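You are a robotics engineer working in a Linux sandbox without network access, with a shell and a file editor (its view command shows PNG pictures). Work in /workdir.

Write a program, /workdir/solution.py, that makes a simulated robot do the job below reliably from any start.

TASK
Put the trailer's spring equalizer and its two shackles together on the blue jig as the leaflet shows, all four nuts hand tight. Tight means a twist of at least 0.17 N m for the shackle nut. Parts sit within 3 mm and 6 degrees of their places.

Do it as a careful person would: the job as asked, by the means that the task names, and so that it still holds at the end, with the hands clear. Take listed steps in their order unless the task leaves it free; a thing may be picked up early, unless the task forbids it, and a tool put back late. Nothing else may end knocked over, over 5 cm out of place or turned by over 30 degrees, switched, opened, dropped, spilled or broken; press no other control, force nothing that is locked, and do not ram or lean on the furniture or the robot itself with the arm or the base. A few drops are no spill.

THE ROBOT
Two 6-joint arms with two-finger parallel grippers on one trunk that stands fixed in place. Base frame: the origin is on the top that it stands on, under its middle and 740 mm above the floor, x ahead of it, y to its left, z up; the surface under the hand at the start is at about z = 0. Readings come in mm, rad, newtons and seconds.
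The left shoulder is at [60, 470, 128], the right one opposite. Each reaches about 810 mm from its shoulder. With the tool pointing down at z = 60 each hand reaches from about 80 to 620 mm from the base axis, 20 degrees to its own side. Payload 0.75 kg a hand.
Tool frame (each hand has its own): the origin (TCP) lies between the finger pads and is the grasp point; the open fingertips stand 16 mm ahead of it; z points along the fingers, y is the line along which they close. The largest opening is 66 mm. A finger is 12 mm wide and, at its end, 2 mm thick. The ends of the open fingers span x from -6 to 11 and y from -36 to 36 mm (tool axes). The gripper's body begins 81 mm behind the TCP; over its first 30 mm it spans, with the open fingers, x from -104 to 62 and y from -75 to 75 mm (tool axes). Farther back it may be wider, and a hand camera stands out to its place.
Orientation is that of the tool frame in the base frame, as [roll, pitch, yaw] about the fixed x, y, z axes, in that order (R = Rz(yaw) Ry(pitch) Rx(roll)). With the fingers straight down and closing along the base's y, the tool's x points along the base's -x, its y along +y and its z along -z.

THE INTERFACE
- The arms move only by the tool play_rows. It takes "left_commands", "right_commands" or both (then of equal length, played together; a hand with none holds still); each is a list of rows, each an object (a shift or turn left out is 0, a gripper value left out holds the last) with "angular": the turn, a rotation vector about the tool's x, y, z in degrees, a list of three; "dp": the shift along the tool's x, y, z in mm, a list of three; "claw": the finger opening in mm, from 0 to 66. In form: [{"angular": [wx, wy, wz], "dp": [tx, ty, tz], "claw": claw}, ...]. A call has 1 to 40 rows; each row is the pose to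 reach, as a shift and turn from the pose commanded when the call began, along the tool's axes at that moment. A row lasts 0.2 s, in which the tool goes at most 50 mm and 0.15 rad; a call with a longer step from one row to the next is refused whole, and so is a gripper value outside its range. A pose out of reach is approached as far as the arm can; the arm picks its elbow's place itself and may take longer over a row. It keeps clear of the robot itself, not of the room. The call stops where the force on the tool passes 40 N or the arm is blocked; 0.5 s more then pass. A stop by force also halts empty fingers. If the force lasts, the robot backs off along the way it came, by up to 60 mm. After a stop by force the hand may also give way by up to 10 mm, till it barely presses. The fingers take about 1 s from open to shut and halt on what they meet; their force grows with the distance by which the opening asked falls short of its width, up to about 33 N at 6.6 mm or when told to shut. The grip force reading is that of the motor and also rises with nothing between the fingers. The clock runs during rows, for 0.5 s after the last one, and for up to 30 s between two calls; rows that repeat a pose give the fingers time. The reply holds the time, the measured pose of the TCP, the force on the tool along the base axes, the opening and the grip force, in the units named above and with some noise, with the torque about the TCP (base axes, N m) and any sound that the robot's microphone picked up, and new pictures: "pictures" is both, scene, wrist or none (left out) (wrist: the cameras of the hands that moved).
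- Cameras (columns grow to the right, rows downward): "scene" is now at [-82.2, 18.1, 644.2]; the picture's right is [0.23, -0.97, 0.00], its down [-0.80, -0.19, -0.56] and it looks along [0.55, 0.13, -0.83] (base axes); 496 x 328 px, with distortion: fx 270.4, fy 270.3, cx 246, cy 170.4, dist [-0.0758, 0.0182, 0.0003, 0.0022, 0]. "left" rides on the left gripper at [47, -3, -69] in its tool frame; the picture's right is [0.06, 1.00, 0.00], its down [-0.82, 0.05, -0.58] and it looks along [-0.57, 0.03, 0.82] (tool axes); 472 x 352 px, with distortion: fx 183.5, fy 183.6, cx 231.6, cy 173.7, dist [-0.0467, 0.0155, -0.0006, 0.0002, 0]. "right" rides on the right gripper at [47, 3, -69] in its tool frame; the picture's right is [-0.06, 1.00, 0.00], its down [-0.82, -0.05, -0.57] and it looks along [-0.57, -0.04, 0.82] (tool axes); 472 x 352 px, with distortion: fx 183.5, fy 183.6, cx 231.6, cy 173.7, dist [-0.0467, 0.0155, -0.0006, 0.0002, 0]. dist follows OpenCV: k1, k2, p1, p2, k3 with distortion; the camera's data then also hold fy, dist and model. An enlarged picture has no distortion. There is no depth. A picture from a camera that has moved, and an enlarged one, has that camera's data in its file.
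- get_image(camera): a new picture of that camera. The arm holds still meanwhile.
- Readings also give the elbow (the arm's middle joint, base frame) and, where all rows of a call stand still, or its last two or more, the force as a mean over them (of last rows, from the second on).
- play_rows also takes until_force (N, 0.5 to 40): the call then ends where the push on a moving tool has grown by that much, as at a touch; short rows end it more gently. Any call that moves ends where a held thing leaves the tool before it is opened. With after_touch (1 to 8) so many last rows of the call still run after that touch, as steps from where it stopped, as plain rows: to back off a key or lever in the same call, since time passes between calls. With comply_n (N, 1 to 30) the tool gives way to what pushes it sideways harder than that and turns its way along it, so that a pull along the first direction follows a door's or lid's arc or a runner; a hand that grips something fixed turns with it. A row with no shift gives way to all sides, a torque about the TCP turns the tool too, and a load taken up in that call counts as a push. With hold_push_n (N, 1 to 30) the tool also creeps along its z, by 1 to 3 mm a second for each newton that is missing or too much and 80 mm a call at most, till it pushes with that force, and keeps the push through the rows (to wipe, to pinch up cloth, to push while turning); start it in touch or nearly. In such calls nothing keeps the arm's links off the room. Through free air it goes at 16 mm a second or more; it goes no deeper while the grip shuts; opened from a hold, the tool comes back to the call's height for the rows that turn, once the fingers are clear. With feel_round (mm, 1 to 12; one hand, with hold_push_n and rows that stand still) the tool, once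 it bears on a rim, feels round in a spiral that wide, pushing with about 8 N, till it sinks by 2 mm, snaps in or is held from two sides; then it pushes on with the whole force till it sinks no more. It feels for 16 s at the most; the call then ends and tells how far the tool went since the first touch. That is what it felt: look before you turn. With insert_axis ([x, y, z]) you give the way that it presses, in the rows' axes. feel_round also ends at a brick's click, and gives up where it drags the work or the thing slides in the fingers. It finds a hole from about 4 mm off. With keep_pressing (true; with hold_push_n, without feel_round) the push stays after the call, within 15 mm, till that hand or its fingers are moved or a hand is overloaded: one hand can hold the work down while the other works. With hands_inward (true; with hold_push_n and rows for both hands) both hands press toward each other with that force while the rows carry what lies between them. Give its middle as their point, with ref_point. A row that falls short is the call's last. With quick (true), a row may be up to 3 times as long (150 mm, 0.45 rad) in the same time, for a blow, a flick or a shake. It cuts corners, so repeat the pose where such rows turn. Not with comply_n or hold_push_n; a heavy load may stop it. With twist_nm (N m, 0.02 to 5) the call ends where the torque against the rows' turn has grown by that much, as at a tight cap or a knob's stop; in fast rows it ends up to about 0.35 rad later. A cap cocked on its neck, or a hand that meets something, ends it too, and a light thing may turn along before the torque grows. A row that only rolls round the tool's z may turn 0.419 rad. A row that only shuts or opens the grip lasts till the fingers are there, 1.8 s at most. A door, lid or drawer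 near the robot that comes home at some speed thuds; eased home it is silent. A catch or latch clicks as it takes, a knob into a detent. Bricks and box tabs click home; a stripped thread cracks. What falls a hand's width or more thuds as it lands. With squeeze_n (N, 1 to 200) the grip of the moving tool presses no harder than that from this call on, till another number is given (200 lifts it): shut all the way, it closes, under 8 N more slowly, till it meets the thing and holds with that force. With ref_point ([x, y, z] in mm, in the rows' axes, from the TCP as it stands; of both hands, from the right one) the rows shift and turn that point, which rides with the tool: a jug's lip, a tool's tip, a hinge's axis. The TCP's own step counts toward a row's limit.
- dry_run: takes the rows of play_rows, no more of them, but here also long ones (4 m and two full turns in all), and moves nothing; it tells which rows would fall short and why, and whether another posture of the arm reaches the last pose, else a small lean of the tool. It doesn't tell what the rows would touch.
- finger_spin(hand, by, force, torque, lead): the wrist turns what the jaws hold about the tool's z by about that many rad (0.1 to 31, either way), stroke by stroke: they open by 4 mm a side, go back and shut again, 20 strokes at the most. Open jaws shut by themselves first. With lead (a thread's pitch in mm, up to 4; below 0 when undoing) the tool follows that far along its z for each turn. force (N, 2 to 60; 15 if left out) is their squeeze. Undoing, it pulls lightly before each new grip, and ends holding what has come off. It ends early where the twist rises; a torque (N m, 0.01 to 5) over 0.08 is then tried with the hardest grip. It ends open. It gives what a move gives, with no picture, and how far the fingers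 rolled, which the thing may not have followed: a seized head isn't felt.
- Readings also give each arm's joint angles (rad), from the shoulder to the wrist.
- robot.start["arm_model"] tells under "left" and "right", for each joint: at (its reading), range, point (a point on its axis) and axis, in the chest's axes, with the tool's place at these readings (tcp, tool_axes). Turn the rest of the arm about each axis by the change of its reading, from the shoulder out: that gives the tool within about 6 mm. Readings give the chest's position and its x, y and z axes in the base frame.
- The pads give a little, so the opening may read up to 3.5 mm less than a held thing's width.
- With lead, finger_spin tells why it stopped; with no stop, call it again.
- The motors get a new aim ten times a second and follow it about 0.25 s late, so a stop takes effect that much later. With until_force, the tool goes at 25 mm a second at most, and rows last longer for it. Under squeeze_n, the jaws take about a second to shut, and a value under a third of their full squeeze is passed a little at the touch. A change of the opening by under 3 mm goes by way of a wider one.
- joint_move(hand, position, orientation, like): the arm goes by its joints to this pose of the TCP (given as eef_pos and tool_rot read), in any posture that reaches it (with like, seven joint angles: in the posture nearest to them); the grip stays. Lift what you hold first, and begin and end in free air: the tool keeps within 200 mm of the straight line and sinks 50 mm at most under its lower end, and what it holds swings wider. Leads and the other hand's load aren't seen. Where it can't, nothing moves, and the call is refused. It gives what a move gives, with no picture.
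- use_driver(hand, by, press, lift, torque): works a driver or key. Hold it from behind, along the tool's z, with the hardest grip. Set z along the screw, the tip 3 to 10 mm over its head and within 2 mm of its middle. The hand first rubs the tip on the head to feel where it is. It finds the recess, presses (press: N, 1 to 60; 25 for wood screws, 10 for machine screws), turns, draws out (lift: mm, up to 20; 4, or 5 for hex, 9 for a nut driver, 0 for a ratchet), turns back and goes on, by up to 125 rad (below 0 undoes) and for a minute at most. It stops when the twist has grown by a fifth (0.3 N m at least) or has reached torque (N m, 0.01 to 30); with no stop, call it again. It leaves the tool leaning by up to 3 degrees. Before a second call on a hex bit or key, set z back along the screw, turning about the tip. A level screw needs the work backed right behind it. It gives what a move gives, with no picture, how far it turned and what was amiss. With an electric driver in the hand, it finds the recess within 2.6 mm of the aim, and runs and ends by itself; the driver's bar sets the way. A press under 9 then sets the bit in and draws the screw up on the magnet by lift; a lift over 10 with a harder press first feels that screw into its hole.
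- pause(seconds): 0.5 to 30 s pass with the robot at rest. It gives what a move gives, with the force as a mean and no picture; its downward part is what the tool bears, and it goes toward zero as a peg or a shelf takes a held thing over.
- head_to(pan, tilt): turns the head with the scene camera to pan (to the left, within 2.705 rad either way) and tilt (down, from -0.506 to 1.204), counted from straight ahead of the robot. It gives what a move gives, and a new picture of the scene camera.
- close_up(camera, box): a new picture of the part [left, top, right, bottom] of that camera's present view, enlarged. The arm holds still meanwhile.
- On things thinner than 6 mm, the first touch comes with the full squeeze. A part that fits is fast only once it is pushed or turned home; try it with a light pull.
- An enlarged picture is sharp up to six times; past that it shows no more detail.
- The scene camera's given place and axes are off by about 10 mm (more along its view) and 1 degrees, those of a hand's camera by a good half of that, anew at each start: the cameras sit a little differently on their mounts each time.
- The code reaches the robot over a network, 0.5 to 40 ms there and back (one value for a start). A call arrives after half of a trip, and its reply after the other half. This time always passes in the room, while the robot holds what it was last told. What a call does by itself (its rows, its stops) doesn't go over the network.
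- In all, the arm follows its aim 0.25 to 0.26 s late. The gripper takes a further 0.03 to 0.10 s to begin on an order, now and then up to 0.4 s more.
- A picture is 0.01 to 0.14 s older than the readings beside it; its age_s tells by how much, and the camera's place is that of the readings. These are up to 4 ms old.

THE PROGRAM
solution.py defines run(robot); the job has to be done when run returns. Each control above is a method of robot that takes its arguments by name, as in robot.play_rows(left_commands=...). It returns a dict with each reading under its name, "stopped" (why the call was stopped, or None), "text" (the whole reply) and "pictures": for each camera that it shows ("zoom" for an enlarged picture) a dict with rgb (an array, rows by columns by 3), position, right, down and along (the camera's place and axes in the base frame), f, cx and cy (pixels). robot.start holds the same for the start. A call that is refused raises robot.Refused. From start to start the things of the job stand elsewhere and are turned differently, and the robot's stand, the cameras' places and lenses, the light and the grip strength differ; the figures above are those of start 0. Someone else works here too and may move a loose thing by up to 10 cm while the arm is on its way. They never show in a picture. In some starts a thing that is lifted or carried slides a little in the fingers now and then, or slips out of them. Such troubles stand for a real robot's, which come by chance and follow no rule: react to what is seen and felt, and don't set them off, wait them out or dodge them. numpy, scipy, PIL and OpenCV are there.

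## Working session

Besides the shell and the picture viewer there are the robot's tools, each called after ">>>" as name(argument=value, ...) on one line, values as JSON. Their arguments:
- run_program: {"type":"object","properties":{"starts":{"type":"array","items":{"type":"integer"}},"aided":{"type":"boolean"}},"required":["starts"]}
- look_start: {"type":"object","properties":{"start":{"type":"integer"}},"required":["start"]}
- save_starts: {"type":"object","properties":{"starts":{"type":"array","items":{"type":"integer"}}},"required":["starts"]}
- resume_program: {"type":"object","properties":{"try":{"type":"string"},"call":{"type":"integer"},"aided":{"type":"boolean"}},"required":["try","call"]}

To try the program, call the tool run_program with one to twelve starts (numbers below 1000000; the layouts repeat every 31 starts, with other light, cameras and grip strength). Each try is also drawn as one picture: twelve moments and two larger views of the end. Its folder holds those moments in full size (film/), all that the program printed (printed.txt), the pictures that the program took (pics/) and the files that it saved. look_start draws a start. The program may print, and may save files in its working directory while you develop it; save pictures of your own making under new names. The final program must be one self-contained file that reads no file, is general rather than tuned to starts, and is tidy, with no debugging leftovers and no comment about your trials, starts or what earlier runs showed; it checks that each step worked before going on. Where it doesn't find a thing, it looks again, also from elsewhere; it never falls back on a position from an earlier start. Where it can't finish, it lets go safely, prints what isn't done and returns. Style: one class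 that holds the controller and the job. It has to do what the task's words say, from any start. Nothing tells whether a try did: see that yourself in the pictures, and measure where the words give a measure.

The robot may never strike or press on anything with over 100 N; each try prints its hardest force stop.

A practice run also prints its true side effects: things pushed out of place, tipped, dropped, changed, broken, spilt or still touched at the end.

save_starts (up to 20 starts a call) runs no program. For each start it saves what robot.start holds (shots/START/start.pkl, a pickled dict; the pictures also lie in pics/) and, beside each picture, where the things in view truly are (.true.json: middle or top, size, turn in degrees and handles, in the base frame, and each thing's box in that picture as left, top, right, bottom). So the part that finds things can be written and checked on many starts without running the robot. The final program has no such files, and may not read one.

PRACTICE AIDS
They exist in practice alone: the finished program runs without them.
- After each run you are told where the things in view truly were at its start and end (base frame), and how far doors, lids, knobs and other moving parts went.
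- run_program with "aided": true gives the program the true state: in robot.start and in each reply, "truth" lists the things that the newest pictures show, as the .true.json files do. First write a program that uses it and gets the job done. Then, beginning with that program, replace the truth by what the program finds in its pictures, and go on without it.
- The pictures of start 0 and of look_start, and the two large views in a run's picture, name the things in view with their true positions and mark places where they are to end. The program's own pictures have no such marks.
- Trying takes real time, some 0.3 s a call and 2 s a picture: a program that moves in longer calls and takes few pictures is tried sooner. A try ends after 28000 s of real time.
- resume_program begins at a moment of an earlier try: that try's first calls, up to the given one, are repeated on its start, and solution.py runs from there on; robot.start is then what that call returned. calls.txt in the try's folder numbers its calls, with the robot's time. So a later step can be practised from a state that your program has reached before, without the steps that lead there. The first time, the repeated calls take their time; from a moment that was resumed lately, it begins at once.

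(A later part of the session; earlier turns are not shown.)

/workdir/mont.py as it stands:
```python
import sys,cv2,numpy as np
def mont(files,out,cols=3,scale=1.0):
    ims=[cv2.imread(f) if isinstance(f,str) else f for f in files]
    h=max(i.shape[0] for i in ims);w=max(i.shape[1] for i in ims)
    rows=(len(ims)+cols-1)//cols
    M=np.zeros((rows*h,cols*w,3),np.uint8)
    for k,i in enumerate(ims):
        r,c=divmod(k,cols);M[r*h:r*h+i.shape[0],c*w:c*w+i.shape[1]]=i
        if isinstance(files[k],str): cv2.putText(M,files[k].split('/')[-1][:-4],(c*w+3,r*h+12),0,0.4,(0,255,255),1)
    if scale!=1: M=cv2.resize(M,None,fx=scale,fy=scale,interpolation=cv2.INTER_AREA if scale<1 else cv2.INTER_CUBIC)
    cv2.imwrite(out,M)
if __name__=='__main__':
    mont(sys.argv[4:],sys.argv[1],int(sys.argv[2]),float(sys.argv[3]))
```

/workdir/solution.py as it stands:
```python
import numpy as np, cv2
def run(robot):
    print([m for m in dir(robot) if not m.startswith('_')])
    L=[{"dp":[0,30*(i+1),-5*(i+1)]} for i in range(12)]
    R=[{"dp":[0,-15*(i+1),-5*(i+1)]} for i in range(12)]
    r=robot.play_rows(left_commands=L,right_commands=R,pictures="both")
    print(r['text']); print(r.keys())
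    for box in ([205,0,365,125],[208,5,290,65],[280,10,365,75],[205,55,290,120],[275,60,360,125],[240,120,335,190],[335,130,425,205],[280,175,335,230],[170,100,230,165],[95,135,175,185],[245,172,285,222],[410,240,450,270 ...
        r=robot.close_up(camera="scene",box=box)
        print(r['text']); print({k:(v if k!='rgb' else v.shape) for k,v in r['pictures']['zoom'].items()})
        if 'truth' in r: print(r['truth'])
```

View /workdir/pics/a.png

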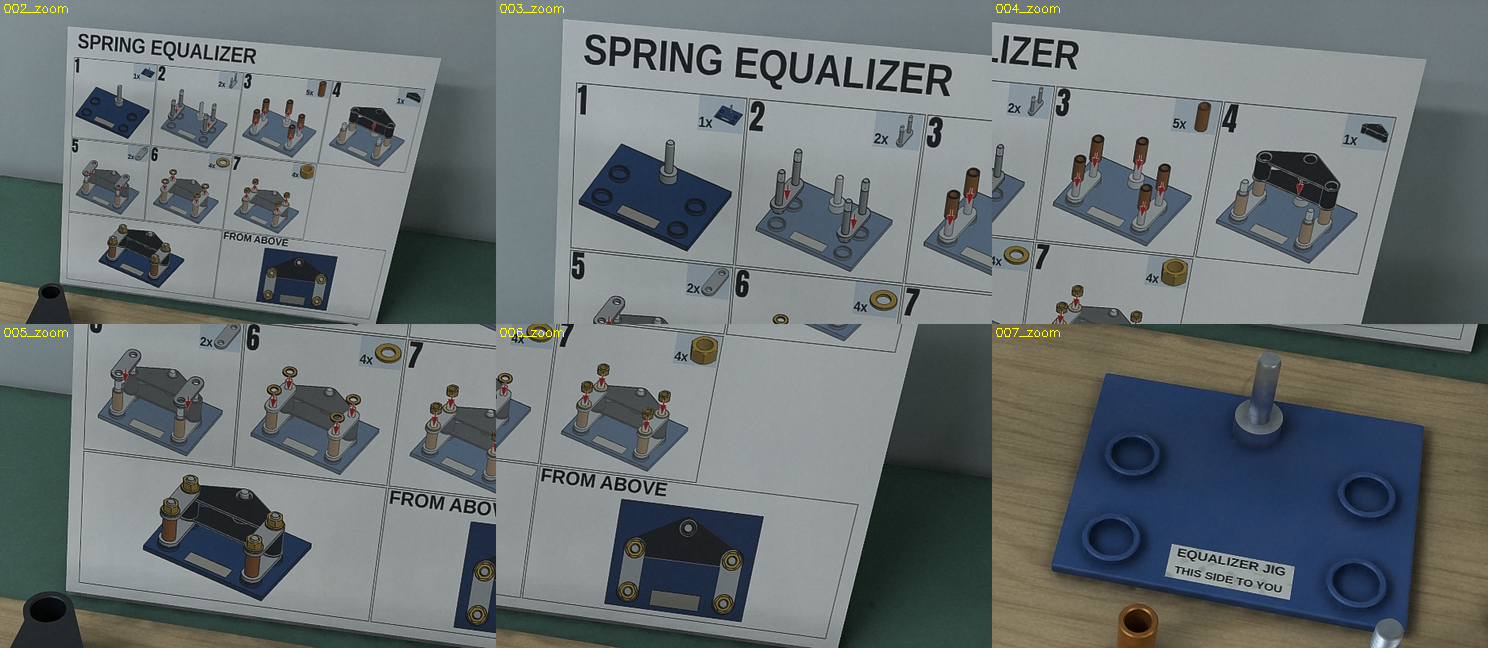

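View /workdir/pics/b.png

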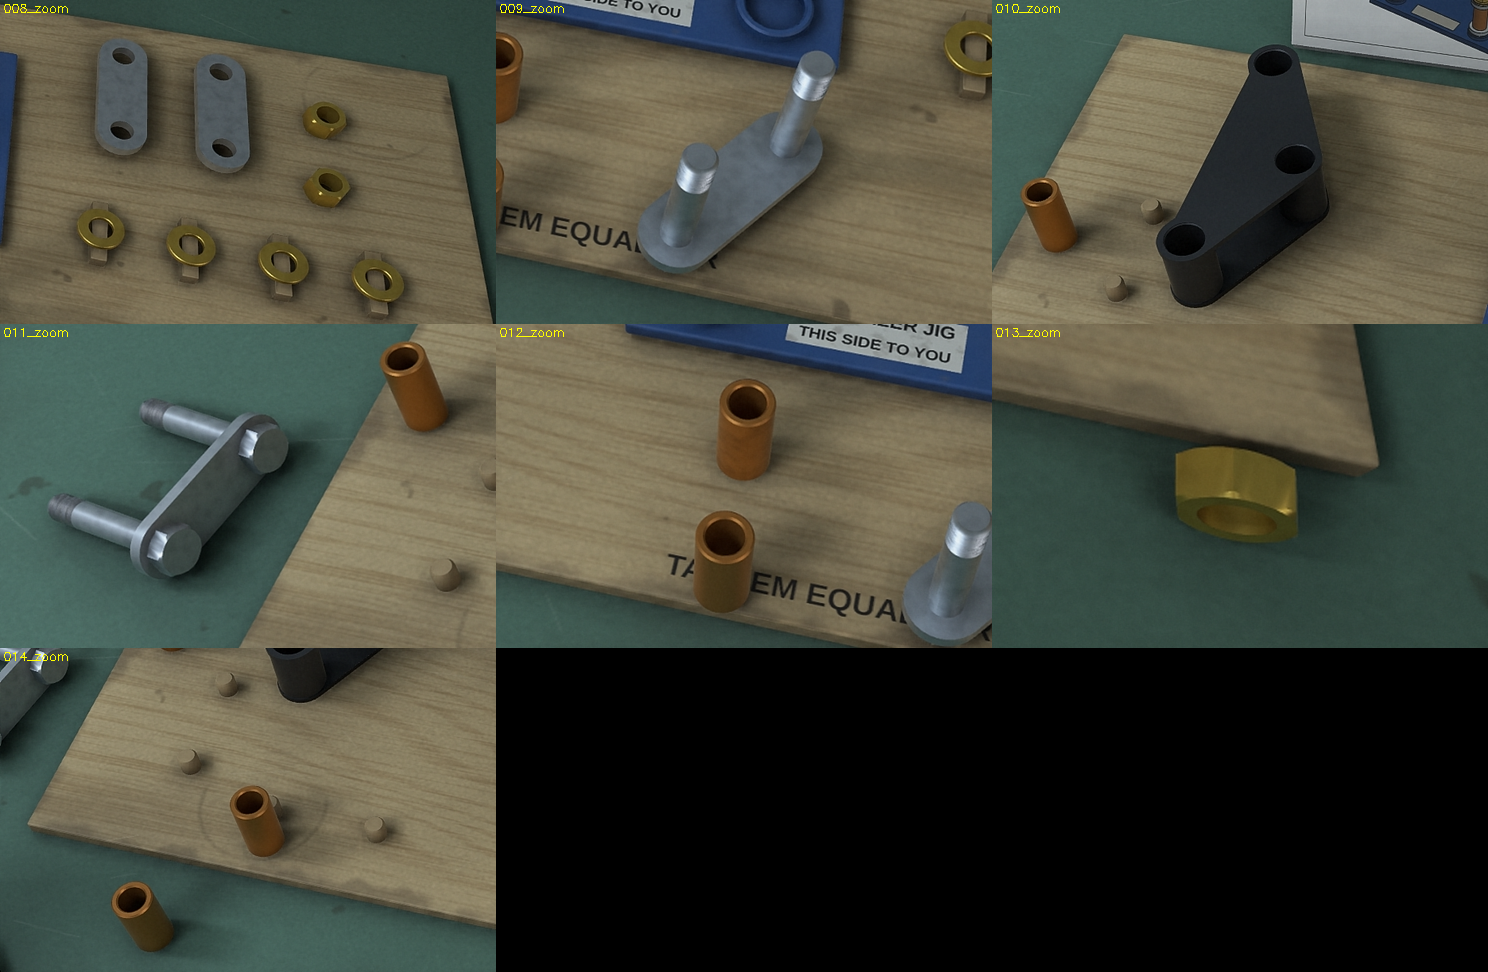

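View /workdir/runs/003_start0/film.png

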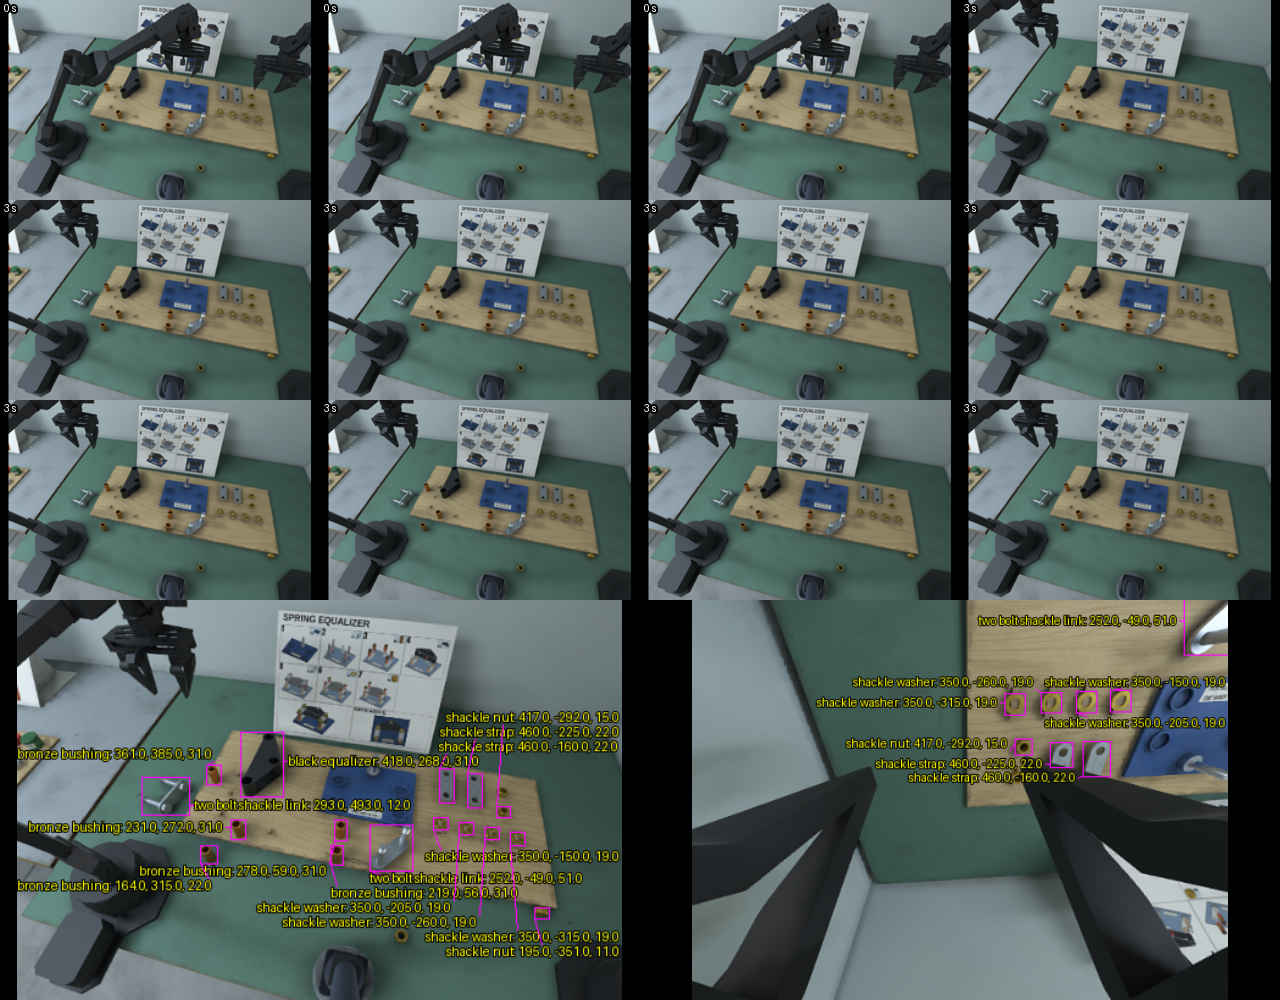

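```bash
cd /workdir && mkdir -p exp && cat > exp/base.py <<'EOF'
import time, pickle, os
import numpy as np, cv2
from scipy.spatial.transform import Rotation as Rot
def T_(R=None,p=None):
    T=np.eye(4)
    if R is not None: T[:3,:3]=R
    if p is not None: T[:3,3]=p
    return T
def rv(v): return Rot.from_rotvec(v).as_matrix()
def lg(R): return Rot.from_matrix(R).as_rotvec()
inv=np.linalg.inv
DOWN=np.diag([-1.,1,-1])
def down(p,yaw=0,tilt=0):
    return T_(rv([0,0,np.radians(yaw)])@rv([0,-np.radians(tilt),0])@DOWN,p)
class B:
    def __init__(s,robot):
        s.r=robot; s.last=robot.start; s.log=[]
        s.cmd={h:s.read(h) for h in('left','right')}
        s.t0=time.time()
        s.rec('start',robot.start)
    def read(s,h): return T_(Rot.from_euler('xyz',s.last[h+'_tool_rot']).as_matrix(),s.last[h+'_eef_pos'])
    def rec(s,tag,r):
        if 'left_eef_pos' in r: s.last=r
        s.log.append(dict(tag=tag,r=r,last={k:v for k,v in s.last.items() if k!='pictures'},cmd={h:T.copy() for h,T in s.cmd.items()},wall=time.time()-s.t0)); return r
    def rows(s,h,Ts,claw=None):
        out=[]
        for T in Ts:
            D=inv(s.cmd[h])@T
            row=dict(dp=D[:3,3].tolist(),angular=np.degrees(lg(D[:3,:3])).tolist())
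            if claw is not None: row['claw']=claw
            out.append(row)
        return out
    def path(s,h,T,n):
        A=s.cmd[h]; w=lg(A[:3,:3].T@T[:3,:3])
        return [T_(A[:3,:3]@rv(w*k/n),A[:3,3]+(T[:3,3]-A[:3,3])*k/n) for k in range(1,n+1)]
    def move(s,tag='move',step=30,hold=0,claw=None,kw={},**goal):
        n=1
        for h,T in goal.items():
            D=inv(s.cmd[h])@T
            n=max(n,int(np.ceil(max(np.linalg.norm(D[:3,3])/step,np.linalg.norm(lg(D[:3,:3]))/0.13))))
        a={h+'_commands':s.rows(h,s.path(h,T,n)+[T]*hold,claw) for h,T in goal.items()}
        r=s.r.play_rows(**a,**kw)
        s.cmd.update(goal)
        if r['stopped']: print('STOP',tag,r['stopped'])
        return s.rec(tag,r)
    def zoom(s,cam,box,tag='zoom'):
        return s.rec(tag+':'+cam,s.r.close_up(camera=cam,box=[int(round(b)) for b in box]))
    def img(s,cam,tag='img'): return s.rec(tag+':'+cam,s.r.get_image(camera=cam))
    def save(s): pickle.dump(s.log,open('log.pkl','wb'))
EOF
cat exp/base.py - > solution.py <<'EOF'
def run(robot):
    b=B(robot); print(time.time())
    b.move(left=down([330,470,280]),right=down([330,-470,280]))
    b.rec('head',robot.head_to(pan=0,tilt=1.08))
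    p=b.log[-1]['r']['pictures']['scene']; f=p['f']
    for v in (-0.2,0.17):
        for u in (-0.52,0,0.52):
            cx=p['cx']+u*f; cy=p['cy']+v*f
            b.zoom('scene',[max(0,cx-0.32*f),cy-0.21*f,min(496,cx+0.32*f),cy+0.21*f],'tile')
    b.save(); print(time.time(),[round(l['wall'],1) for l in b.log])
EOF
python3 - <<'EOF'
import json,pickle
for i in range(16):
    d=pickle.load(open(f'/workdir/shots/{i}/start.pkl','rb'))
    T=json.load(open(f'/workdir/shots/{i}/pics/000_scene.true.json'))['things']
    st=[t for t in T if 'strap' in t['name']][0]
    P=d['pictures']
    print(i,st['centre'],st['yaw'],[P[c]['f'] for c in P],P['scene']['position'],d['head pan, tilt'],d['left_eef_pos'],d['right_eef_pos'],[(t['name'][-4:],t['centre'],t['yaw'],t['tilt']) for t in T if t['tilt']>1])
EOF
```

```text
0 [460.0, -160.0, 22.0] -90.0 [270.4, 183.5, 183.5] [-82.2  18.1 644.2] [0.229, 0.972] [352.4, 41.5, 221.3] [340.7, -243.2, 224.1] [('link', [293.0, 493.0, 12.0], -102.0, 98), (' nut', [195.0, -351.0, 11.0], -98.0, 90)]
1 [410.0, -210.0, 22.0] -90.0 [266.2, 183.5, 183.5] [-86.9  -6.  637.7] [-0.08, 1.058] [352.7, 38.7, 220.3] [305.5, -179.4, 264.2] [(' nut', [152.0, 32.0, 11.0], 36.0, 35)]
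2 [410.0, -210.0, 22.0] -90.0 [267.9, 183.5, 183.5] [-92.6  -5.  632.7] [-0.075, 1.127] [290.2, 8.3, 221.3] [361.9, -420.2, 270.6] []
3 [410.0, -260.0, 22.0] -90.0 [221.5, 183.5, 183.5] [-81.8 -24.1 646.4] [-0.298, 0.946] [343.8, 84.1, 222.0] [342.9, -318.8, 251.9] []
4 [360.0, -210.0, 22.0] -90.0 [268.9, 183.5, 183.5] [-88.9   8.6 636.2] [0.12, 1.079] [353.2, 34.3, 221.2] [279.9, -217.8, 319.1] []
5 [410.0, -210.0, 22.0] -90.0 [251.4, 183.5, 183.5] [-92.6  13.1 633.6] [0.194, 1.115] [340.4, 99.2, 221.8] [287.8, -206.9, 319.1] [('link', [78.0, 315.0, 12.0], 162.0, 98), ('link', [86.0, 93.0, 12.0], 178.0, 98), ('hing', [173.0, 403.0, 11.0], 179.0, 90), (' nut', [500.0, -312.0, 11.0], 157.0, 31), (' nut', [150.0, -80.0, 11.0], 80.0, 30)]
6 [460.0, -260.0, 22.0] -90.0 [245.2, 183.5, 183.5] [-86.4 -13.1 639. ] [-0.176, 1.04] [290.3, 9.6, 220.5] [271.3, -227.9, 335.3] [(' nut', [197.0, -448.0, 10.0], 135.0, 25)]
7 [460.0, -160.0, 22.0] -90.0 [274.1, 183.5, 183.5] [-92.6  14.2 633.8] [0.208, 1.114] [343.2, 89.0, 251.2] [325.1, -139.9, 222.8] []
8 [410.0, -210.0, 22.0] -90.0 [270.9, 183.5, 183.5] [-78.3   6.7 646.6] [0.082, 0.944] [345.2, 80.1, 221.6] [370.8, -193.5, 222.5] [('link', [361.0, 436.0, 12.0], 81.0, 98), ('hing', [130.0, 220.0, 11.0], -90.0, 90)]
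9 [360.0, -210.0, 22.0] -90.0 [219.3, 183.5, 183.5] [-91.    3.6 634. ] [0.052, 1.11] [351.9, 40.9, 220.3] [365.3, -343.5, 272.8] [('izer', [459.0, 259.0, 29.0], -159.0, 5)]
10 [410.0, -260.0, 22.0] -90.0 [284.9, 183.5, 183.5] [-90.7 -10.6 634.9] [-0.152, 1.098] [289.7, 16.4, 221.8] [304.3, -287.5, 323.4] []
11 [410.0, -210.0, 22.0] -90.0 [226.3, 183.5, 183.5] [-88.1  -7.3 636.6] [-0.101, 1.072] [344.5, 82.8, 221.8] [351.8, -227.4, 223.3] [('hing', [125.0, 169.0, 11.0], 90.0, 90)]
12 [410.0, -210.0, 22.0] -90.0 [221.1, 183.5, 183.5] [-91.   -5.1 634.1] [-0.073, 1.108] [344.9, 81.4, 221.7] [330.3, -256.3, 287.0] [('hing', [132.0, 343.0, 11.0], 91.0, 90)]
13 [410.0, -210.0, 22.0] -90.0 [220.4, 183.5, 183.5] [-88.1  12.9 637.4] [0.178, 1.061] [289.1, 21.9, 220.8] [361.8, -402.8, 312.6] [('izer', [494.0, 245.0, 31.0], -172.0, 6), ('hing', [129.0, 98.0, 11.0], 90.0, 90)]
14 [410.0, -210.0, 22.0] -90.0 [216.1, 183.5, 183.5] [-92.3  -6.  633.1] [-0.089, 1.124] [349.5, 58.6, 221.3] [345.4, -237.0, 263.1] [('hing', [131.0, 196.0, 11.0], -90.0, 90)]
15 [460.0, -260.0, 22.0] -90.0 [290.9, 183.5, 183.5] [-81.3  -1.5 643. ] [-0.017, 0.988] [288.7, 22.8, 221.3] [274.7, -223.7, 325.4] [('link', [384.0, 397.0, 12.0], -79.0, 98)]
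```

>>> run_program(starts=[1,5,7,8])

```text
start 1: the program ran to its end; ended at 5 s after 8 calls; force stops 0; side effects: none; picture: runs/004_start1/film.png
truly, at the start (base frame, mm): black equalizer middle [411.0, 327.0, 31.0], turned -94.0 degrees; two bolt shackle link middle [441.0, 128.0, 51.0], turned -133.0 degrees; shackle strap middle [410.0, -210.0, 22.0], turned -90.0 degrees; two bolt shackle link middle [169.0, -63.0, 51.0], turned 150.0 degrees; shackle strap middle [410.0, -275.0, 22.0], turned -90.0 degrees; bronze bushing middle [351.0, 181.0, 31.0], turned -167.0 degrees; bronze bushing middle [97.0, 84.0, 22.0], turned -109.0 degrees; bronze bushing middle [233.0, 20.0, 31.0], turned -14.0 degrees; bronze bushing middle [124.0, 303.0, 22.0], turned -114.0 degrees; bronze bushing middle [179.0, -154.0, 31.0], turned 163.0 degrees; shackle washer middle [300.0, -200.0, 19.0], turned -90.0 degrees; shackle washer middle [300.0, -255.0, 19.0], turned -90.0 degrees; shackle washer middle [300.0, -310.0, 19.0], turned -90.0 degrees; shackle washer middle [300.0, -365.0, 19.0], turned -90.0 degrees; shackle nut middle [233.0, -418.0, 15.0], turned 13.0 degrees; shackle nut middle [152.0, 32.0, 11.0], turned 36.0 degrees
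truly, at the end (base frame, mm): black equalizer middle [411.0, 327.0, 31.0], turned -94.0 degrees; two bolt shackle link middle [441.0, 128.0, 51.0], turned -133.0 degrees; shackle strap middle [410.0, -210.0, 22.0], turned -90.0 degrees; two bolt shackle link middle [169.0, -63.0, 51.0], turned 150.0 degrees; shackle strap middle [410.0, -275.0, 22.0], turned -90.0 degrees; bronze bushing middle [351.0, 181.0, 31.0], turned -167.0 degrees; bronze bushing middle [97.0, 84.0, 22.0], turned -109.0 degrees; bronze bushing middle [233.0, 20.0, 31.0], turned -14.0 degrees; bronze bushing middle [124.0, 303.0, 22.0], turned -114.0 degrees; bronze bushing middle [179.0, -154.0, 31.0], turned 163.0 degrees; shackle washer middle [300.0, -200.0, 19.0], turned -90.0 degrees; shackle washer middle [300.0, -255.0, 19.0], turned -90.0 degrees; shackle washer middle [300.0, -310.0, 19.0], turned -90.0 degrees; shackle washer middle [300.0, -365.0, 19.0], turned -90.0 degrees; shackle nut middle [233.0, -418.0, 15.0], turned 13.0 degrees; shackle nut middle [152.0, 32.0, 11.0], turned 36.0 degrees
1798035865.7251875
1798035873.4374256 [0.0, 2.9, 4.5, 5.1, 5.6, 6.1, 6.5, 7.2, 7.7]

start 5: the program ran to its end; ended at 5 s after 8 calls; force stops 0; side effects: none; picture: runs/004_start5/film.png
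truly, at the start (base frame, mm): black equalizer middle [483.0, 282.0, 31.0], turned 37.0 degrees; two bolt shackle link middle [78.0, 315.0, 12.0], turned 162.0 degrees; shackle strap middle [410.0, -210.0, 22.0], turned -90.0 degrees; two bolt shackle link middle [86.0, 93.0, 12.0], turned 178.0 degrees; shackle strap middle [410.0, -275.0, 22.0], turned -90.0 degrees; bronze bushing middle [276.0, 238.0, 31.0], turned 143.0 degrees; bronze bushing middle [173.0, 403.0, 11.0], turned 179.0 degrees; bronze bushing middle [334.0, 334.0, 31.0], turned -4.0 degrees; bronze bushing middle [319.0, 189.0, 31.0], turned 172.0 degrees; bronze bushing middle [228.0, 331.0, 31.0], turned -126.0 degrees; shackle washer middle [300.0, -200.0, 19.0], turned -90.0 degrees; shackle washer middle [300.0, -255.0, 19.0], turned -90.0 degrees; shackle washer middle [300.0, -310.0, 19.0], turned -90.0 degrees; shackle washer middle [300.0, -365.0, 19.0], turned -90.0 degrees; shackle nut middle [500.0, -312.0, 11.0], turned 157.0 degrees; shackle nut middle [150.0, -80.0, 11.0], turned 80.0 degrees
truly, at the end (base frame, mm): black equalizer middle [483.0, 282.0, 31.0], turned 37.0 degrees; two bolt shackle link middle [78.0, 315.0, 12.0], turned 162.0 degrees; shackle strap middle [410.0, -210.0, 22.0], turned -90.0 degrees; two bolt shackle link middle [86.0, 93.0, 12.0], turned 178.0 degrees; shackle strap middle [410.0, -275.0, 22.0], turned -90.0 degrees; bronze bushing middle [276.0, 238.0, 31.0], turned 143.0 degrees; bronze bushing middle [173.0, 403.0, 11.0], turned 179.0 degrees; bronze bushing middle [334.0, 334.0, 31.0], turned -4.0 degrees; bronze bushing middle [319.0, 189.0, 31.0], turned 172.0 degrees; bronze bushing middle [228.0, 331.0, 31.0], turned -126.0 degrees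; shackle washer middle [300.0, -200.0, 19.0], turned -90.0 degrees; shackle washer middle [300.0, -255.0, 19.0], turned -90.0 degrees; shackle washer middle [300.0, -310.0, 19.0], turned -90.0 degrees; shackle washer middle [300.0, -365.0, 19.0], turned -90.0 degrees; shackle nut middle [500.0, -312.0, 11.0], turned 157.0 degrees; shackle nut middle [150.0, -80.0, 11.0], turned 80.0 degrees
1798035865.8642652
1798035874.1582344 [0.0, 3.0, 4.7, 5.3, 5.8, 6.3, 6.9, 7.7, 8.3]

start 7: the program ran to its end; ended at 4 s after 8 calls; force stops 0; side effects: none; picture: runs/004_start7/film.png
truly, at the start (base frame, mm): black equalizer middle [421.0, 182.0, 31.0], turned 1.0 degrees; two bolt shackle link middle [382.0, 389.0, 51.0], turned 36.0 degrees; shackle strap middle [460.0, -160.0, 22.0], turned -90.0 degrees; two bolt shackle link middle [216.0, 38.0, 51.0], turned 20.0 degrees; shackle strap middle [460.0, -225.0, 22.0], turned -90.0 degrees; bronze bushing middle [419.0, 279.0, 31.0], turned -140.0 degrees; bronze bushing middle [148.0, 271.0, 22.0], turned -14.0 degrees; bronze bushing middle [449.0, 399.0, 31.0], turned -79.0 degrees; bronze bushing middle [77.0, 102.0, 22.0], turned -86.0 degrees; bronze bushing middle [303.0, 309.0, 31.0], turned 11.0 degrees; shackle washer middle [350.0, -150.0, 19.0], turned -90.0 degrees; shackle washer middle [350.0, -205.0, 19.0], turned -90.0 degrees; shackle washer middle [350.0, -260.0, 19.0], turned -90.0 degrees; shackle washer middle [350.0, -315.0, 19.0], turned -90.0 degrees; shackle nut middle [172.0, -121.0, 6.0], turned 170.0 degrees; shackle nut middle [142.0, -202.0, 6.0], turned 7.0 degrees
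truly, at the end (base frame, mm): black equalizer middle [421.0, 182.0, 31.0], turned 1.0 degrees; two bolt shackle link middle [382.0, 389.0, 51.0], turned 36.0 degrees; shackle strap middle [460.0, -160.0, 22.0], turned -90.0 degrees; two bolt shackle link middle [216.0, 38.0, 51.0], turned 20.0 degrees; shackle strap middle [460.0, -225.0, 22.0], turned -90.0 degrees; bronze bushing middle [419.0, 279.0, 31.0], turned -140.0 degrees; bronze bushing middle [148.0, 271.0, 22.0], turned -14.0 degrees; bronze bushing middle [449.0, 399.0, 31.0], turned -79.0 degrees; bronze bushing middle [77.0, 102.0, 22.0], turned -86.0 degrees; bronze bushing middle [303.0, 309.0, 31.0], turned 11.0 degrees; shackle washer middle [350.0, -150.0, 19.0], turned -90.0 degrees; shackle washer middle [350.0, -205.0, 19.0], turned -90.0 degrees; shackle washer middle [350.0, -260.0, 19.0], turned -90.0 degrees; shackle washer middle [350.0, -315.0, 19.0], turned -90.0 degrees; shackle nut middle [172.0, -121.0, 6.0], turned 170.0 degrees; shackle nut middle [142.0, -202.0, 6.0], turned 7.0 degrees
1798035865.7197142
1798035873.4858506 [0.0, 2.9, 4.6, 5.2, 5.7, 6.2, 6.7, 7.2, 7.8]

start 8: the program ran to its end; ended at 5 s after 8 calls; force stops 0; side effects: none; picture: runs/004_start8/film.png
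truly, at the start (base frame, mm): black equalizer middle [435.0, 220.0, 31.0], turned -90.0 degrees; two bolt shackle link middle [287.0, 183.0, 51.0], turned 8.0 degrees; shackle strap middle [410.0, -210.0, 22.0], turned -90.0 degrees; two bolt shackle link middle [361.0, 436.0, 12.0], turned 81.0 degrees; shackle strap middle [410.0, -275.0, 22.0], turned -90.0 degrees; bronze bushing middle [130.0, 220.0, 11.0], turned -90.0 degrees; bronze bushing middle [192.0, 39.0, 31.0], turned 179.0 degrees; bronze bushing middle [323.0, 309.0, 31.0], turned 158.0 degrees; bronze bushing middle [61.0, 260.0, 22.0], turned 112.0 degrees; bronze bushing middle [387.0, 102.0, 31.0], turned 22.0 degrees; shackle washer middle [300.0, -200.0, 19.0], turned -90.0 degrees; shackle washer middle [300.0, -255.0, 19.0], turned -90.0 degrees; shackle washer middle [300.0, -310.0, 19.0], turned -90.0 degrees; shackle washer middle [300.0, -365.0, 19.0], turned -90.0 degrees; shackle nut middle [148.0, -26.0, 6.0], turned 99.0 degrees; shackle nut middle [101.0, -113.0, 6.0], turned 159.0 degrees
truly, at the end (base frame, mm): black equalizer middle [435.0, 220.0, 31.0], turned -90.0 degrees; two bolt shackle link middle [287.0, 183.0, 51.0], turned 8.0 degrees; shackle strap middle [410.0, -210.0, 22.0], turned -90.0 degrees; two bolt shackle link middle [361.0, 436.0, 12.0], turned 81.0 degrees; shackle strap middle [410.0, -275.0, 22.0], turned -90.0 degrees; bronze bushing middle [130.0, 220.0, 11.0], turned -90.0 degrees; bronze bushing middle [192.0, 39.0, 31.0], turned 179.0 degrees; bronze bushing middle [323.0, 309.0, 31.0], turned 158.0 degrees; bronze bushing middle [61.0, 260.0, 22.0], turned 112.0 degrees; bronze bushing middle [387.0, 102.0, 31.0], turned 22.0 degrees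; shackle washer middle [300.0, -200.0, 19.0], turned -90.0 degrees; shackle washer middle [300.0, -255.0, 19.0], turned -90.0 degrees; shackle washer middle [300.0, -310.0, 19.0], turned -90.0 degrees; shackle washer middle [300.0, -365.0, 19.0], turned -90.0 degrees; shackle nut middle [148.0, -26.0, 6.0], turned 99.0 degrees; shackle nut middle [101.0, -113.0, 6.0], turned 159.0 degrees
1798035865.8802192
1798035874.170469 [0.0, 3.1, 4.8, 5.5, 6.0, 6.5, 7.0, 7.8, 8.3]
```

```bash
cd /workdir && ls runs runs/*start8
```

```text
runs:
002_start1
003_start0
004_start1
004_start5
004_start7
004_start8

runs/004_start8:
calls.txt
film
film.png
log.pkl
pics
printed.txt
solution.py
```

```bash
cd /workdir && python3 mont.py pics/a.png 3 1 runs/004_start5/pics/*zoom*.png runs/004_start1/pics/*zoom*.png
```

```text
(no output)
```

View /workdir/pics/a.png

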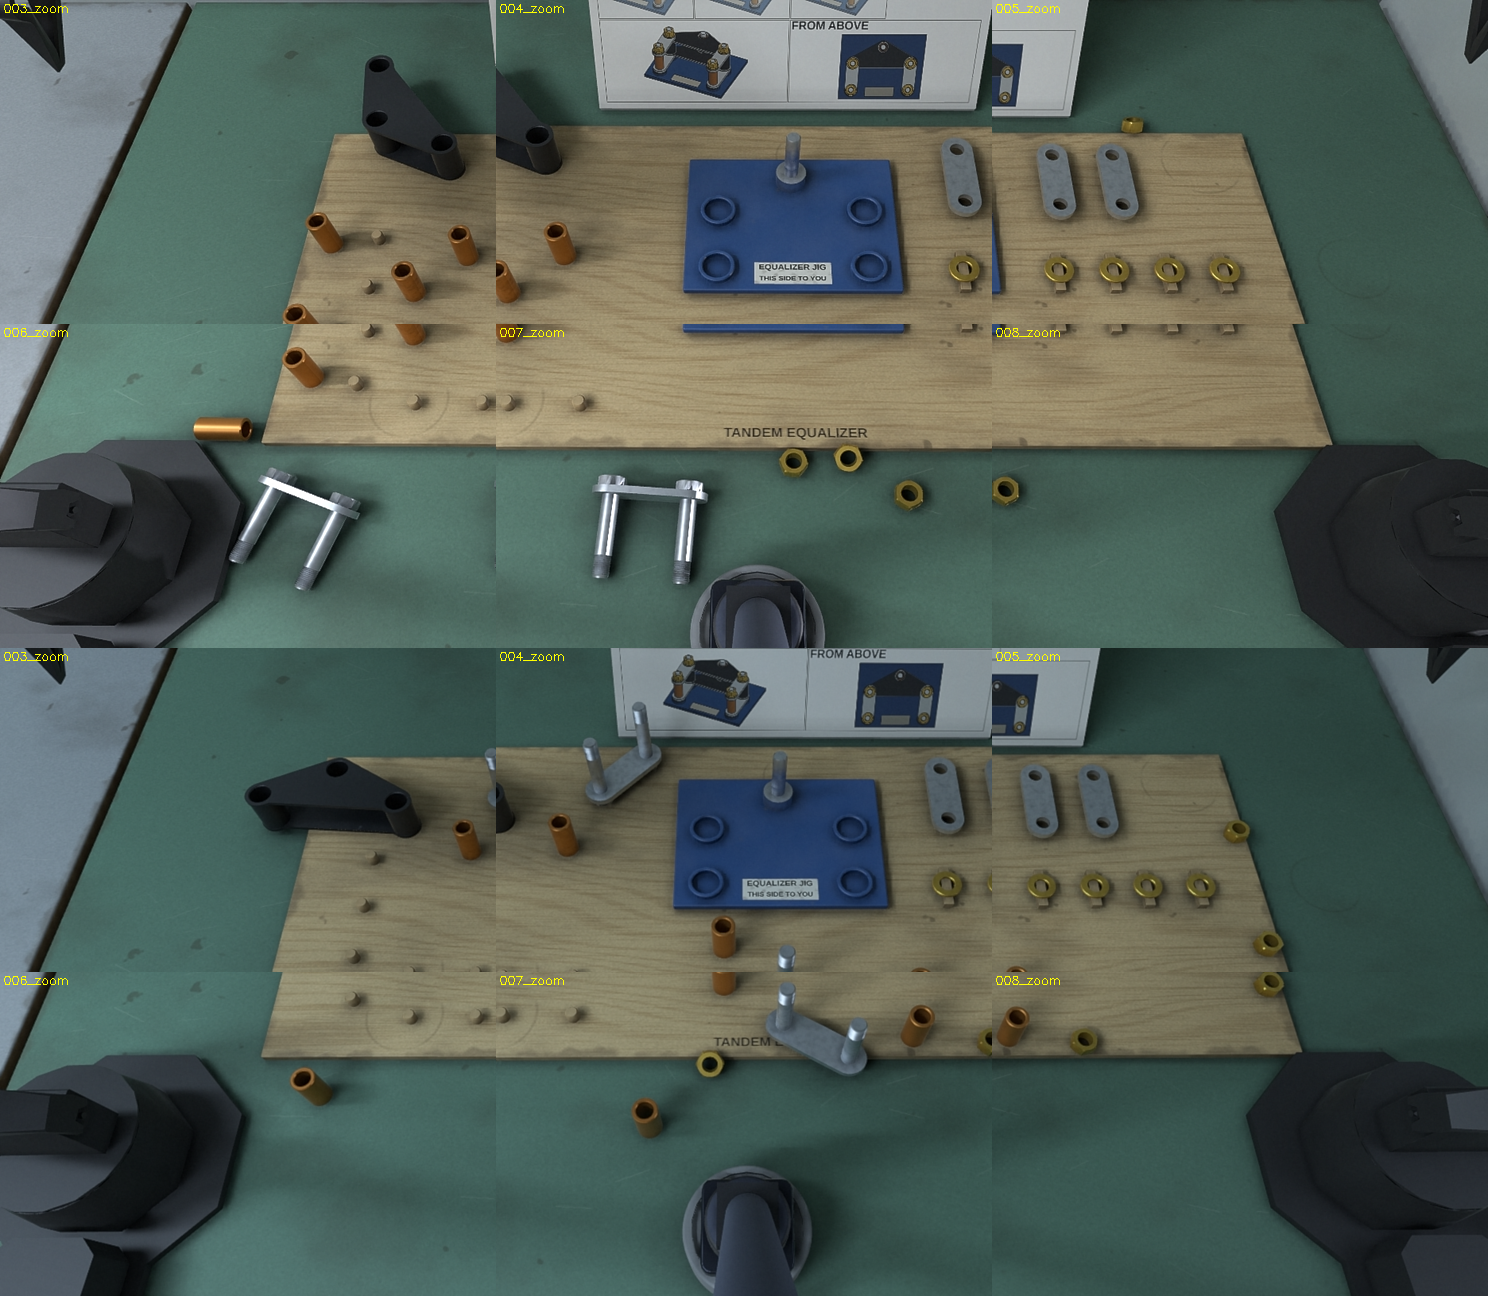

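```bash
cd /workdir && cat >> exp/base.py <<'EOF'
def Rx(a): return rv([a,0,0])
def Ry(a): return rv([0,a,0])
def Rz(a): return rv([0,0,a])
RT=np.array([[0,0,1.],[0,1,0],[-1,0,0]])
SH={'left':np.array([60,470,128.2]),'right':np.array([60,-470,128.2])}
SG={'left':np.array([-1,1,1,-1,1,-1.]),'right':np.ones(6)}
def getq(r,h): return np.array(r[h+'_joint angles'])[[0,1,3,4,5,6]]*SG[h]
def frames(h,q):
    T0=T_(Rz(q[0]),SH[h]); T1=T0@T_(Ry(q[1])); T2=T1@T_(Ry(q[2]-np.pi/2),[59.55,0,300]); T3=T2@T_(Rx(q[3]),[300,0,0]); T4=T3@T_(Ry(q[4])); T5=T4@T_(Rx(q[5]))
    return [T0,T1,T2,T3,T4,T5,T5@T_(RT,[199.8,0,0])]
def fk(h,q): return frames(h,q)[-1]
def ik(h,T):
    w=T[:3,3]-199.8*T[:3,2]-SH[h]; q0=np.arctan2(w[1],w[0]); r=np.hypot(w[0],w[1]); d=np.hypot(r,w[2]); a=np.hypot(59.55,300); b=300
    if d>a+b: return None
    al=np.arccos((a*a+d*d-b*b)/(2*a*d)); be=np.arccos((a*a+b*b-d*d)/(2*a*b)); o=np.arctan2(59.55,300)
    q1=np.arctan2(r,w[2])-al-o; q2=np.pi-be+o
    M=(Rz(q0)@Ry(q1+q2-np.pi/2)).T@T[:3,:3]@RT.T
    return np.array([q0,q1,q2,np.arctan2(M[1,0],-M[2,0]),np.arccos(np.clip(M[0,0],-1,1)),np.arctan2(M[0,1],M[0,2])])
EOF
python3 - <<'EOF'
import sys; sys.path.insert(0,'/workdir/exp')
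from base import *
np.set_printoptions(precision=4,suppress=True,linewidth=150)
for i in range(0,16,3):
    d=pickle.load(open(f'/workdir/shots/{i}/start.pkl','rb'))
    for h in SH:
        m=d['arm_model'][h]; q=np.array(m['at'])[[0,1,3,4,5,6]]*SG[h]
        T=fk(h,q); print(T[:3,3]-m['tcp']-[0,0,128.2],T[:3,3]-d[h+'_eef_pos'],abs(ik(h,T)-q).max(),d['chest position'],d['chest axes'][0])
EOF
cat exp/base.py - > solution.py <<'EOF'
def run(robot):
    b=B(robot); rng=np.random.default_rng(0)
    b.move(left=down([330,470,280]),right=down([330,-470,280]))
    b.rec('head',robot.head_to(pan=0,tilt=1.0))
    p=b.log[-1]['r']['pictures']['scene']; f=p['f']
    def proj(p,X):
        v=np.array(X)-p['position']; z=v@p['along']; return p['cx']+p['f']*(v@p['right'])/z,p['cy']+p['f']*(v@p['down'])/z,z
    J=np.array([350,-30,20.])
    u,v,z=proj(p,J); b.zoom('scene',[u-48,v-32,u+48,v+32],'jig')
    for h,sg in(('right',-1),('left',1)):
        n=0
        while n<22:
            az=np.arctan2(*(J-SH[h])[1::-1])
            yaw=az+rng.uniform(-1.6,1.6)
            R=Rz(yaw)@Ry(rng.uniform(-0.3,0.2))@Rx(rng.uniform(-.2,.2))@DOWN
            zz=rng.uniform(135,200)
            P=np.array([J[0],J[1],zz])-Rz(yaw)@[rng.uniform(-10,60),rng.uniform(-30,30),0]
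            T=T_(R,P); q=ik(h,T)
            if q is None or q[2]<0.5: continue
            n+=1
            b.move(**{h:T},hold=2)
            p=b.img(h)['pictures'][h]
            u,v,z=proj(p,J); u=np.clip(u,130,342); v=np.clip(v,97,255)
            b.zoom(h,[u-130,v-97,u+130,v+97],'jig')
        for c in (66,44,22,0):
            b.move(**{h:T},hold=4,claw=c)
            b.img(h,'fing'); b.zoom(h,[140,90,324,228],'fing')
        b.move(**{h:down([330,470*sg,280])},claw=66)
    base={'left':down([350,100,150],-30),'right':down([350,-140,150],30)}
    b.move(**base,hold=2)
    for j in range(6):
        for a in [1,2,3,4,6,8,7,6,5,4,3,2,0,-2,-4,-8,-7,-6,-5,-4,-2,0]:
            g={}
            for h in base:
                q=ik(h,base[h]); q[j]+=a*(0.002 if j<3 else 0.006); g[h]=fk(h,q)
            b.move('fr%d'%j,**g)
    b.save(); print(b.log[-1]['wall'])
EOF
```

```text
[-0.0362  0.0462 -0.0266] [-0.2362  0.1462  0.0734] 1.4432899320127035e-15 [0.0, 0.0, 128.2] [1.0, 0.0, 0.0]
[-0.0278  0.0654 -0.0663] [-0.0278  0.1654  0.0337] 2.220446049250313e-16 [0.0, 0.0, 128.2] [1.0, 0.0, 0.0]
[-0.0945 -0.0266 -0.1263] [ 0.0055 -0.0266  0.0737] 7.771561172376096e-16 [0.1, 0.1, 127.9] [1.0, 0.0, 0.0]
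[-0.0992 -0.0296 -0.1081] [-0.0992 -0.0296  0.1919] 2.220446049250313e-16 [0.1, 0.1, 127.9] [1.0, 0.0, 0.0]
[-0.0589 -0.0272 -0.1331] [-0.0589 -0.2272  0.0669] 1.7763568394002505e-15 [-0.1, 0.0, 128.0] [1.0, 0.0, 0.0]
[-0.1204  0.0394 -0.0708] [-0.3204 -0.0606  0.2292] 4.440892098500626e-16 [-0.1, 0.0, 128.0] [1.0, 0.0, 0.0]
[-0.084   0.0004 -0.1312] [-0.084  -0.1996  0.0688] 8.881784197001252e-16 [-0.2, 0.1, 128.0] [1.0, 0.0004, 0.0]
[-0.0649  0.0108 -0.0391] [-0.2649 -0.2892  0.1609] 4.440892098500626e-16 [-0.2, 0.1, 128.0] [1.0, 0.0004, 0.0]
[-0.0777  0.0504 -0.0367] [-0.0777 -0.2496 -0.0367] 1.1102230246251565e-15 [0.1, 0.3, 128.1] [1.0, 0.0004, 0.0]
[-0.0483  0.0343 -0.046 ] [-0.2483 -0.3657  0.154 ] 2.220446049250313e-16 [0.1, 0.3, 128.1] [1.0, 0.0004, 0.0]
[-0.072  -0.0018 -0.1206] [-0.072  -0.0018 -0.0206] 9.992007221626409e-16 [0.1, -0.1, 128.1] [1.0, 0.0004, 0.0]
[-0.0329  0.0184 -0.0683] [-0.1329  0.0184  0.1317] 4.440892098500626e-16 [0.1, -0.1, 128.1] [1.0, 0.0004, 0.0]
```

>>> run_program(starts=[2,5,11])

```text
start 2: the program ran to its end; ended at 247 s after 294 calls; force stops 0; side effects: none; picture: runs/005_start2/film.png
truly, at the start (base frame, mm): black equalizer middle [435.0, 220.0, 31.0], turned -90.0 degrees; two bolt shackle link middle [41.0, 216.0, 42.0], turned 52.0 degrees; shackle strap middle [410.0, -210.0, 22.0], turned -90.0 degrees; two bolt shackle link middle [189.0, 38.0, 51.0], turned 119.0 degrees; shackle strap middle [410.0, -275.0, 22.0], turned -90.0 degrees; bronze bushing middle [277.0, 233.0, 31.0], turned -177.0 degrees; bronze bushing middle [351.0, 363.0, 31.0], turned 158.0 degrees; bronze bushing middle [257.0, 283.0, 31.0], turned 46.0 degrees; bronze bushing middle [172.0, -42.0, 31.0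], turned 5.0 degrees; bronze bushing middle [164.0, 282.0, 31.0], turned -90.0 degrees; shackle washer middle [300.0, -200.0, 19.0], turned -90.0 degrees; shackle washer middle [300.0, -255.0, 19.0], turned -90.0 degrees; shackle washer middle [300.0, -310.0, 19.0], turned -90.0 degrees; shackle washer middle [300.0, -365.0, 19.0], turned -90.0 degrees; shackle nut middle [185.0, -347.0, 15.0], turned -33.0 degrees; shackle nut middle [240.0, -385.0, 15.0], turned -178.0 degrees
truly, at the end (base frame, mm): black equalizer middle [435.0, 220.0, 31.0], turned -90.0 degrees; two bolt shackle link middle [41.0, 216.0, 42.0], turned 52.0 degrees; shackle strap middle [410.0, -210.0, 22.0], turned -90.0 degrees; two bolt shackle link middle [189.0, 38.0, 51.0], turned 119.0 degrees; shackle strap middle [410.0, -275.0, 22.0], turned -90.0 degrees; bronze bushing middle [277.0, 233.0, 31.0], turned -177.0 degrees; bronze bushing middle [351.0, 363.0, 31.0], turned 158.0 degrees; bronze bushing middle [257.0, 283.0, 31.0], turned 46.0 degrees; bronze bushing middle [172.0, -42.0, 31.0], turned 5.0 degrees; bronze bushing middle [164.0, 282.0, 31.0], turned -90.0 degrees; shackle washer middle [300.0, -200.0, 19.0], turned -90.0 degrees; shackle washer middle [300.0, -255.0, 19.0], turned -90.0 degrees; shackle washer middle [300.0, -310.0, 19.0], turned -90.0 degrees; shackle washer middle [300.0, -365.0, 19.0], turned -90.0 degrees; shackle nut middle [185.0, -347.0, 15.0], turned -33.0 degrees; shackle nut middle [240.0, -385.0, 15.0], turned -178.0 degrees
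285.3351309299469

start 5: the program ran to its end; ended at 240 s after 294 calls; force stops 0; side effects: none; picture: runs/005_start5/film.png
truly, at the start (base frame, mm): black equalizer middle [483.0, 282.0, 31.0], turned 37.0 degrees; two bolt shackle link middle [78.0, 315.0, 12.0], turned 162.0 degrees; shackle strap middle [410.0, -210.0, 22.0], turned -90.0 degrees; two bolt shackle link middle [86.0, 93.0, 12.0], turned 178.0 degrees; shackle strap middle [410.0, -275.0, 22.0], turned -90.0 degrees; bronze bushing middle [276.0, 238.0, 31.0], turned 143.0 degrees; bronze bushing middle [173.0, 403.0, 11.0], turned 179.0 degrees; bronze bushing middle [334.0, 334.0, 31.0], turned -4.0 degrees; bronze bushing middle [319.0, 189.0, 31.0], turned 172.0 degrees; bronze bushing middle [228.0, 331.0, 31.0], turned -126.0 degrees; shackle washer middle [300.0, -200.0, 19.0], turned -90.0 degrees; shackle washer middle [300.0, -255.0, 19.0], turned -90.0 degrees; shackle washer middle [300.0, -310.0, 19.0], turned -90.0 degrees; shackle washer middle [300.0, -365.0, 19.0], turned -90.0 degrees; shackle nut middle [500.0, -312.0, 11.0], turned 157.0 degrees; shackle nut middle [150.0, -80.0, 11.0], turned 80.0 degrees
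truly, at the end (base frame, mm): black equalizer middle [483.0, 282.0, 31.0], turned 37.0 degrees; two bolt shackle link middle [78.0, 315.0, 12.0], turned 162.0 degrees; shackle strap middle [410.0, -210.0, 22.0], turned -90.0 degrees; two bolt shackle link middle [86.0, 93.0, 12.0], turned 178.0 degrees; shackle strap middle [410.0, -275.0, 22.0], turned -90.0 degrees; bronze bushing middle [276.0, 238.0, 31.0], turned 143.0 degrees; bronze bushing middle [173.0, 403.0, 11.0], turned 179.0 degrees; bronze bushing middle [334.0, 334.0, 31.0], turned -4.0 degrees; bronze bushing middle [319.0, 189.0, 31.0], turned 172.0 degrees; bronze bushing middle [228.0, 331.0, 31.0], turned -126.0 degrees; shackle washer middle [300.0, -200.0, 19.0], turned -90.0 degrees; shackle washer middle [300.0, -255.0, 19.0], turned -90.0 degrees; shackle washer middle [300.0, -310.0, 19.0], turned -90.0 degrees; shackle washer middle [300.0, -365.0, 19.0], turned -90.0 degrees; shackle nut middle [500.0, -312.0, 11.0], turned 157.0 degrees; shackle nut middle [150.0, -80.0, 11.0], turned 80.0 degrees
277.5352258682251

start 11: the program ran to its end; ended at 240 s after 294 calls; force stops 0; side effects: none; picture: runs/005_start11/film.png
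truly, at the start (base frame, mm): black equalizer middle [438.0, 178.0, 31.0], turned 106.0 degrees; two bolt shackle link middle [340.0, 357.0, 51.0], turned 101.0 degrees; shackle strap middle [410.0, -210.0, 22.0], turned -90.0 degrees; two bolt shackle link middle [192.0, 82.0, 51.0], turned -174.0 degrees; shackle strap middle [410.0, -275.0, 22.0], turned -90.0 degrees; bronze bushing middle [125.0, 169.0, 11.0], turned 90.0 degrees; bronze bushing middle [200.0, 304.0, 31.0], turned -177.0 degrees; bronze bushing middle [124.0, -38.0, 22.0], turned -110.0 degrees; bronze bushing middle [342.0, 204.0, 31.0], turned -179.0 degrees; bronze bushing middle [243.0, 209.0, 31.0], turned -169.0 degrees; shackle washer middle [300.0, -200.0, 19.0], turned -90.0 degrees; shackle washer middle [300.0, -255.0, 19.0], turned -90.0 degrees; shackle washer middle [300.0, -310.0, 19.0], turned -90.0 degrees; shackle washer middle [300.0, -365.0, 19.0], turned -90.0 degrees; shackle nut middle [133.0, 80.0, 6.0], turned 97.0 degrees; shackle nut middle [283.0, -421.0, 15.0], turned 105.0 degrees
truly, at the end (base frame, mm): black equalizer middle [438.0, 178.0, 31.0], turned 106.0 degrees; two bolt shackle link middle [340.0, 357.0, 51.0], turned 101.0 degrees; shackle strap middle [410.0, -210.0, 22.0], turned -90.0 degrees; two bolt shackle link middle [192.0, 82.0, 51.0], turned -174.0 degrees; shackle strap middle [410.0, -275.0, 22.0], turned -90.0 degrees; bronze bushing middle [125.0, 169.0, 11.0], turned 90.0 degrees; bronze bushing middle [200.0, 304.0, 31.0], turned -177.0 degrees; bronze bushing middle [124.0, -38.0, 22.0], turned -110.0 degrees; bronze bushing middle [342.0, 204.0, 31.0], turned -179.0 degrees; bronze bushing middle [243.0, 209.0, 31.0], turned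 -169.0 degrees; shackle washer middle [300.0, -200.0, 19.0], turned -90.0 degrees; shackle washer middle [300.0, -255.0, 19.0], turned -90.0 degrees; shackle washer middle [300.0, -310.0, 19.0], turned -90.0 degrees; shackle washer middle [300.0, -365.0, 19.0], turned -90.0 degrees; shackle nut middle [133.0, 80.0, 6.0], turned 97.0 degrees; shackle nut middle [283.0, -421.0, 15.0], turned 105.0 degrees
275.49132442474365
```

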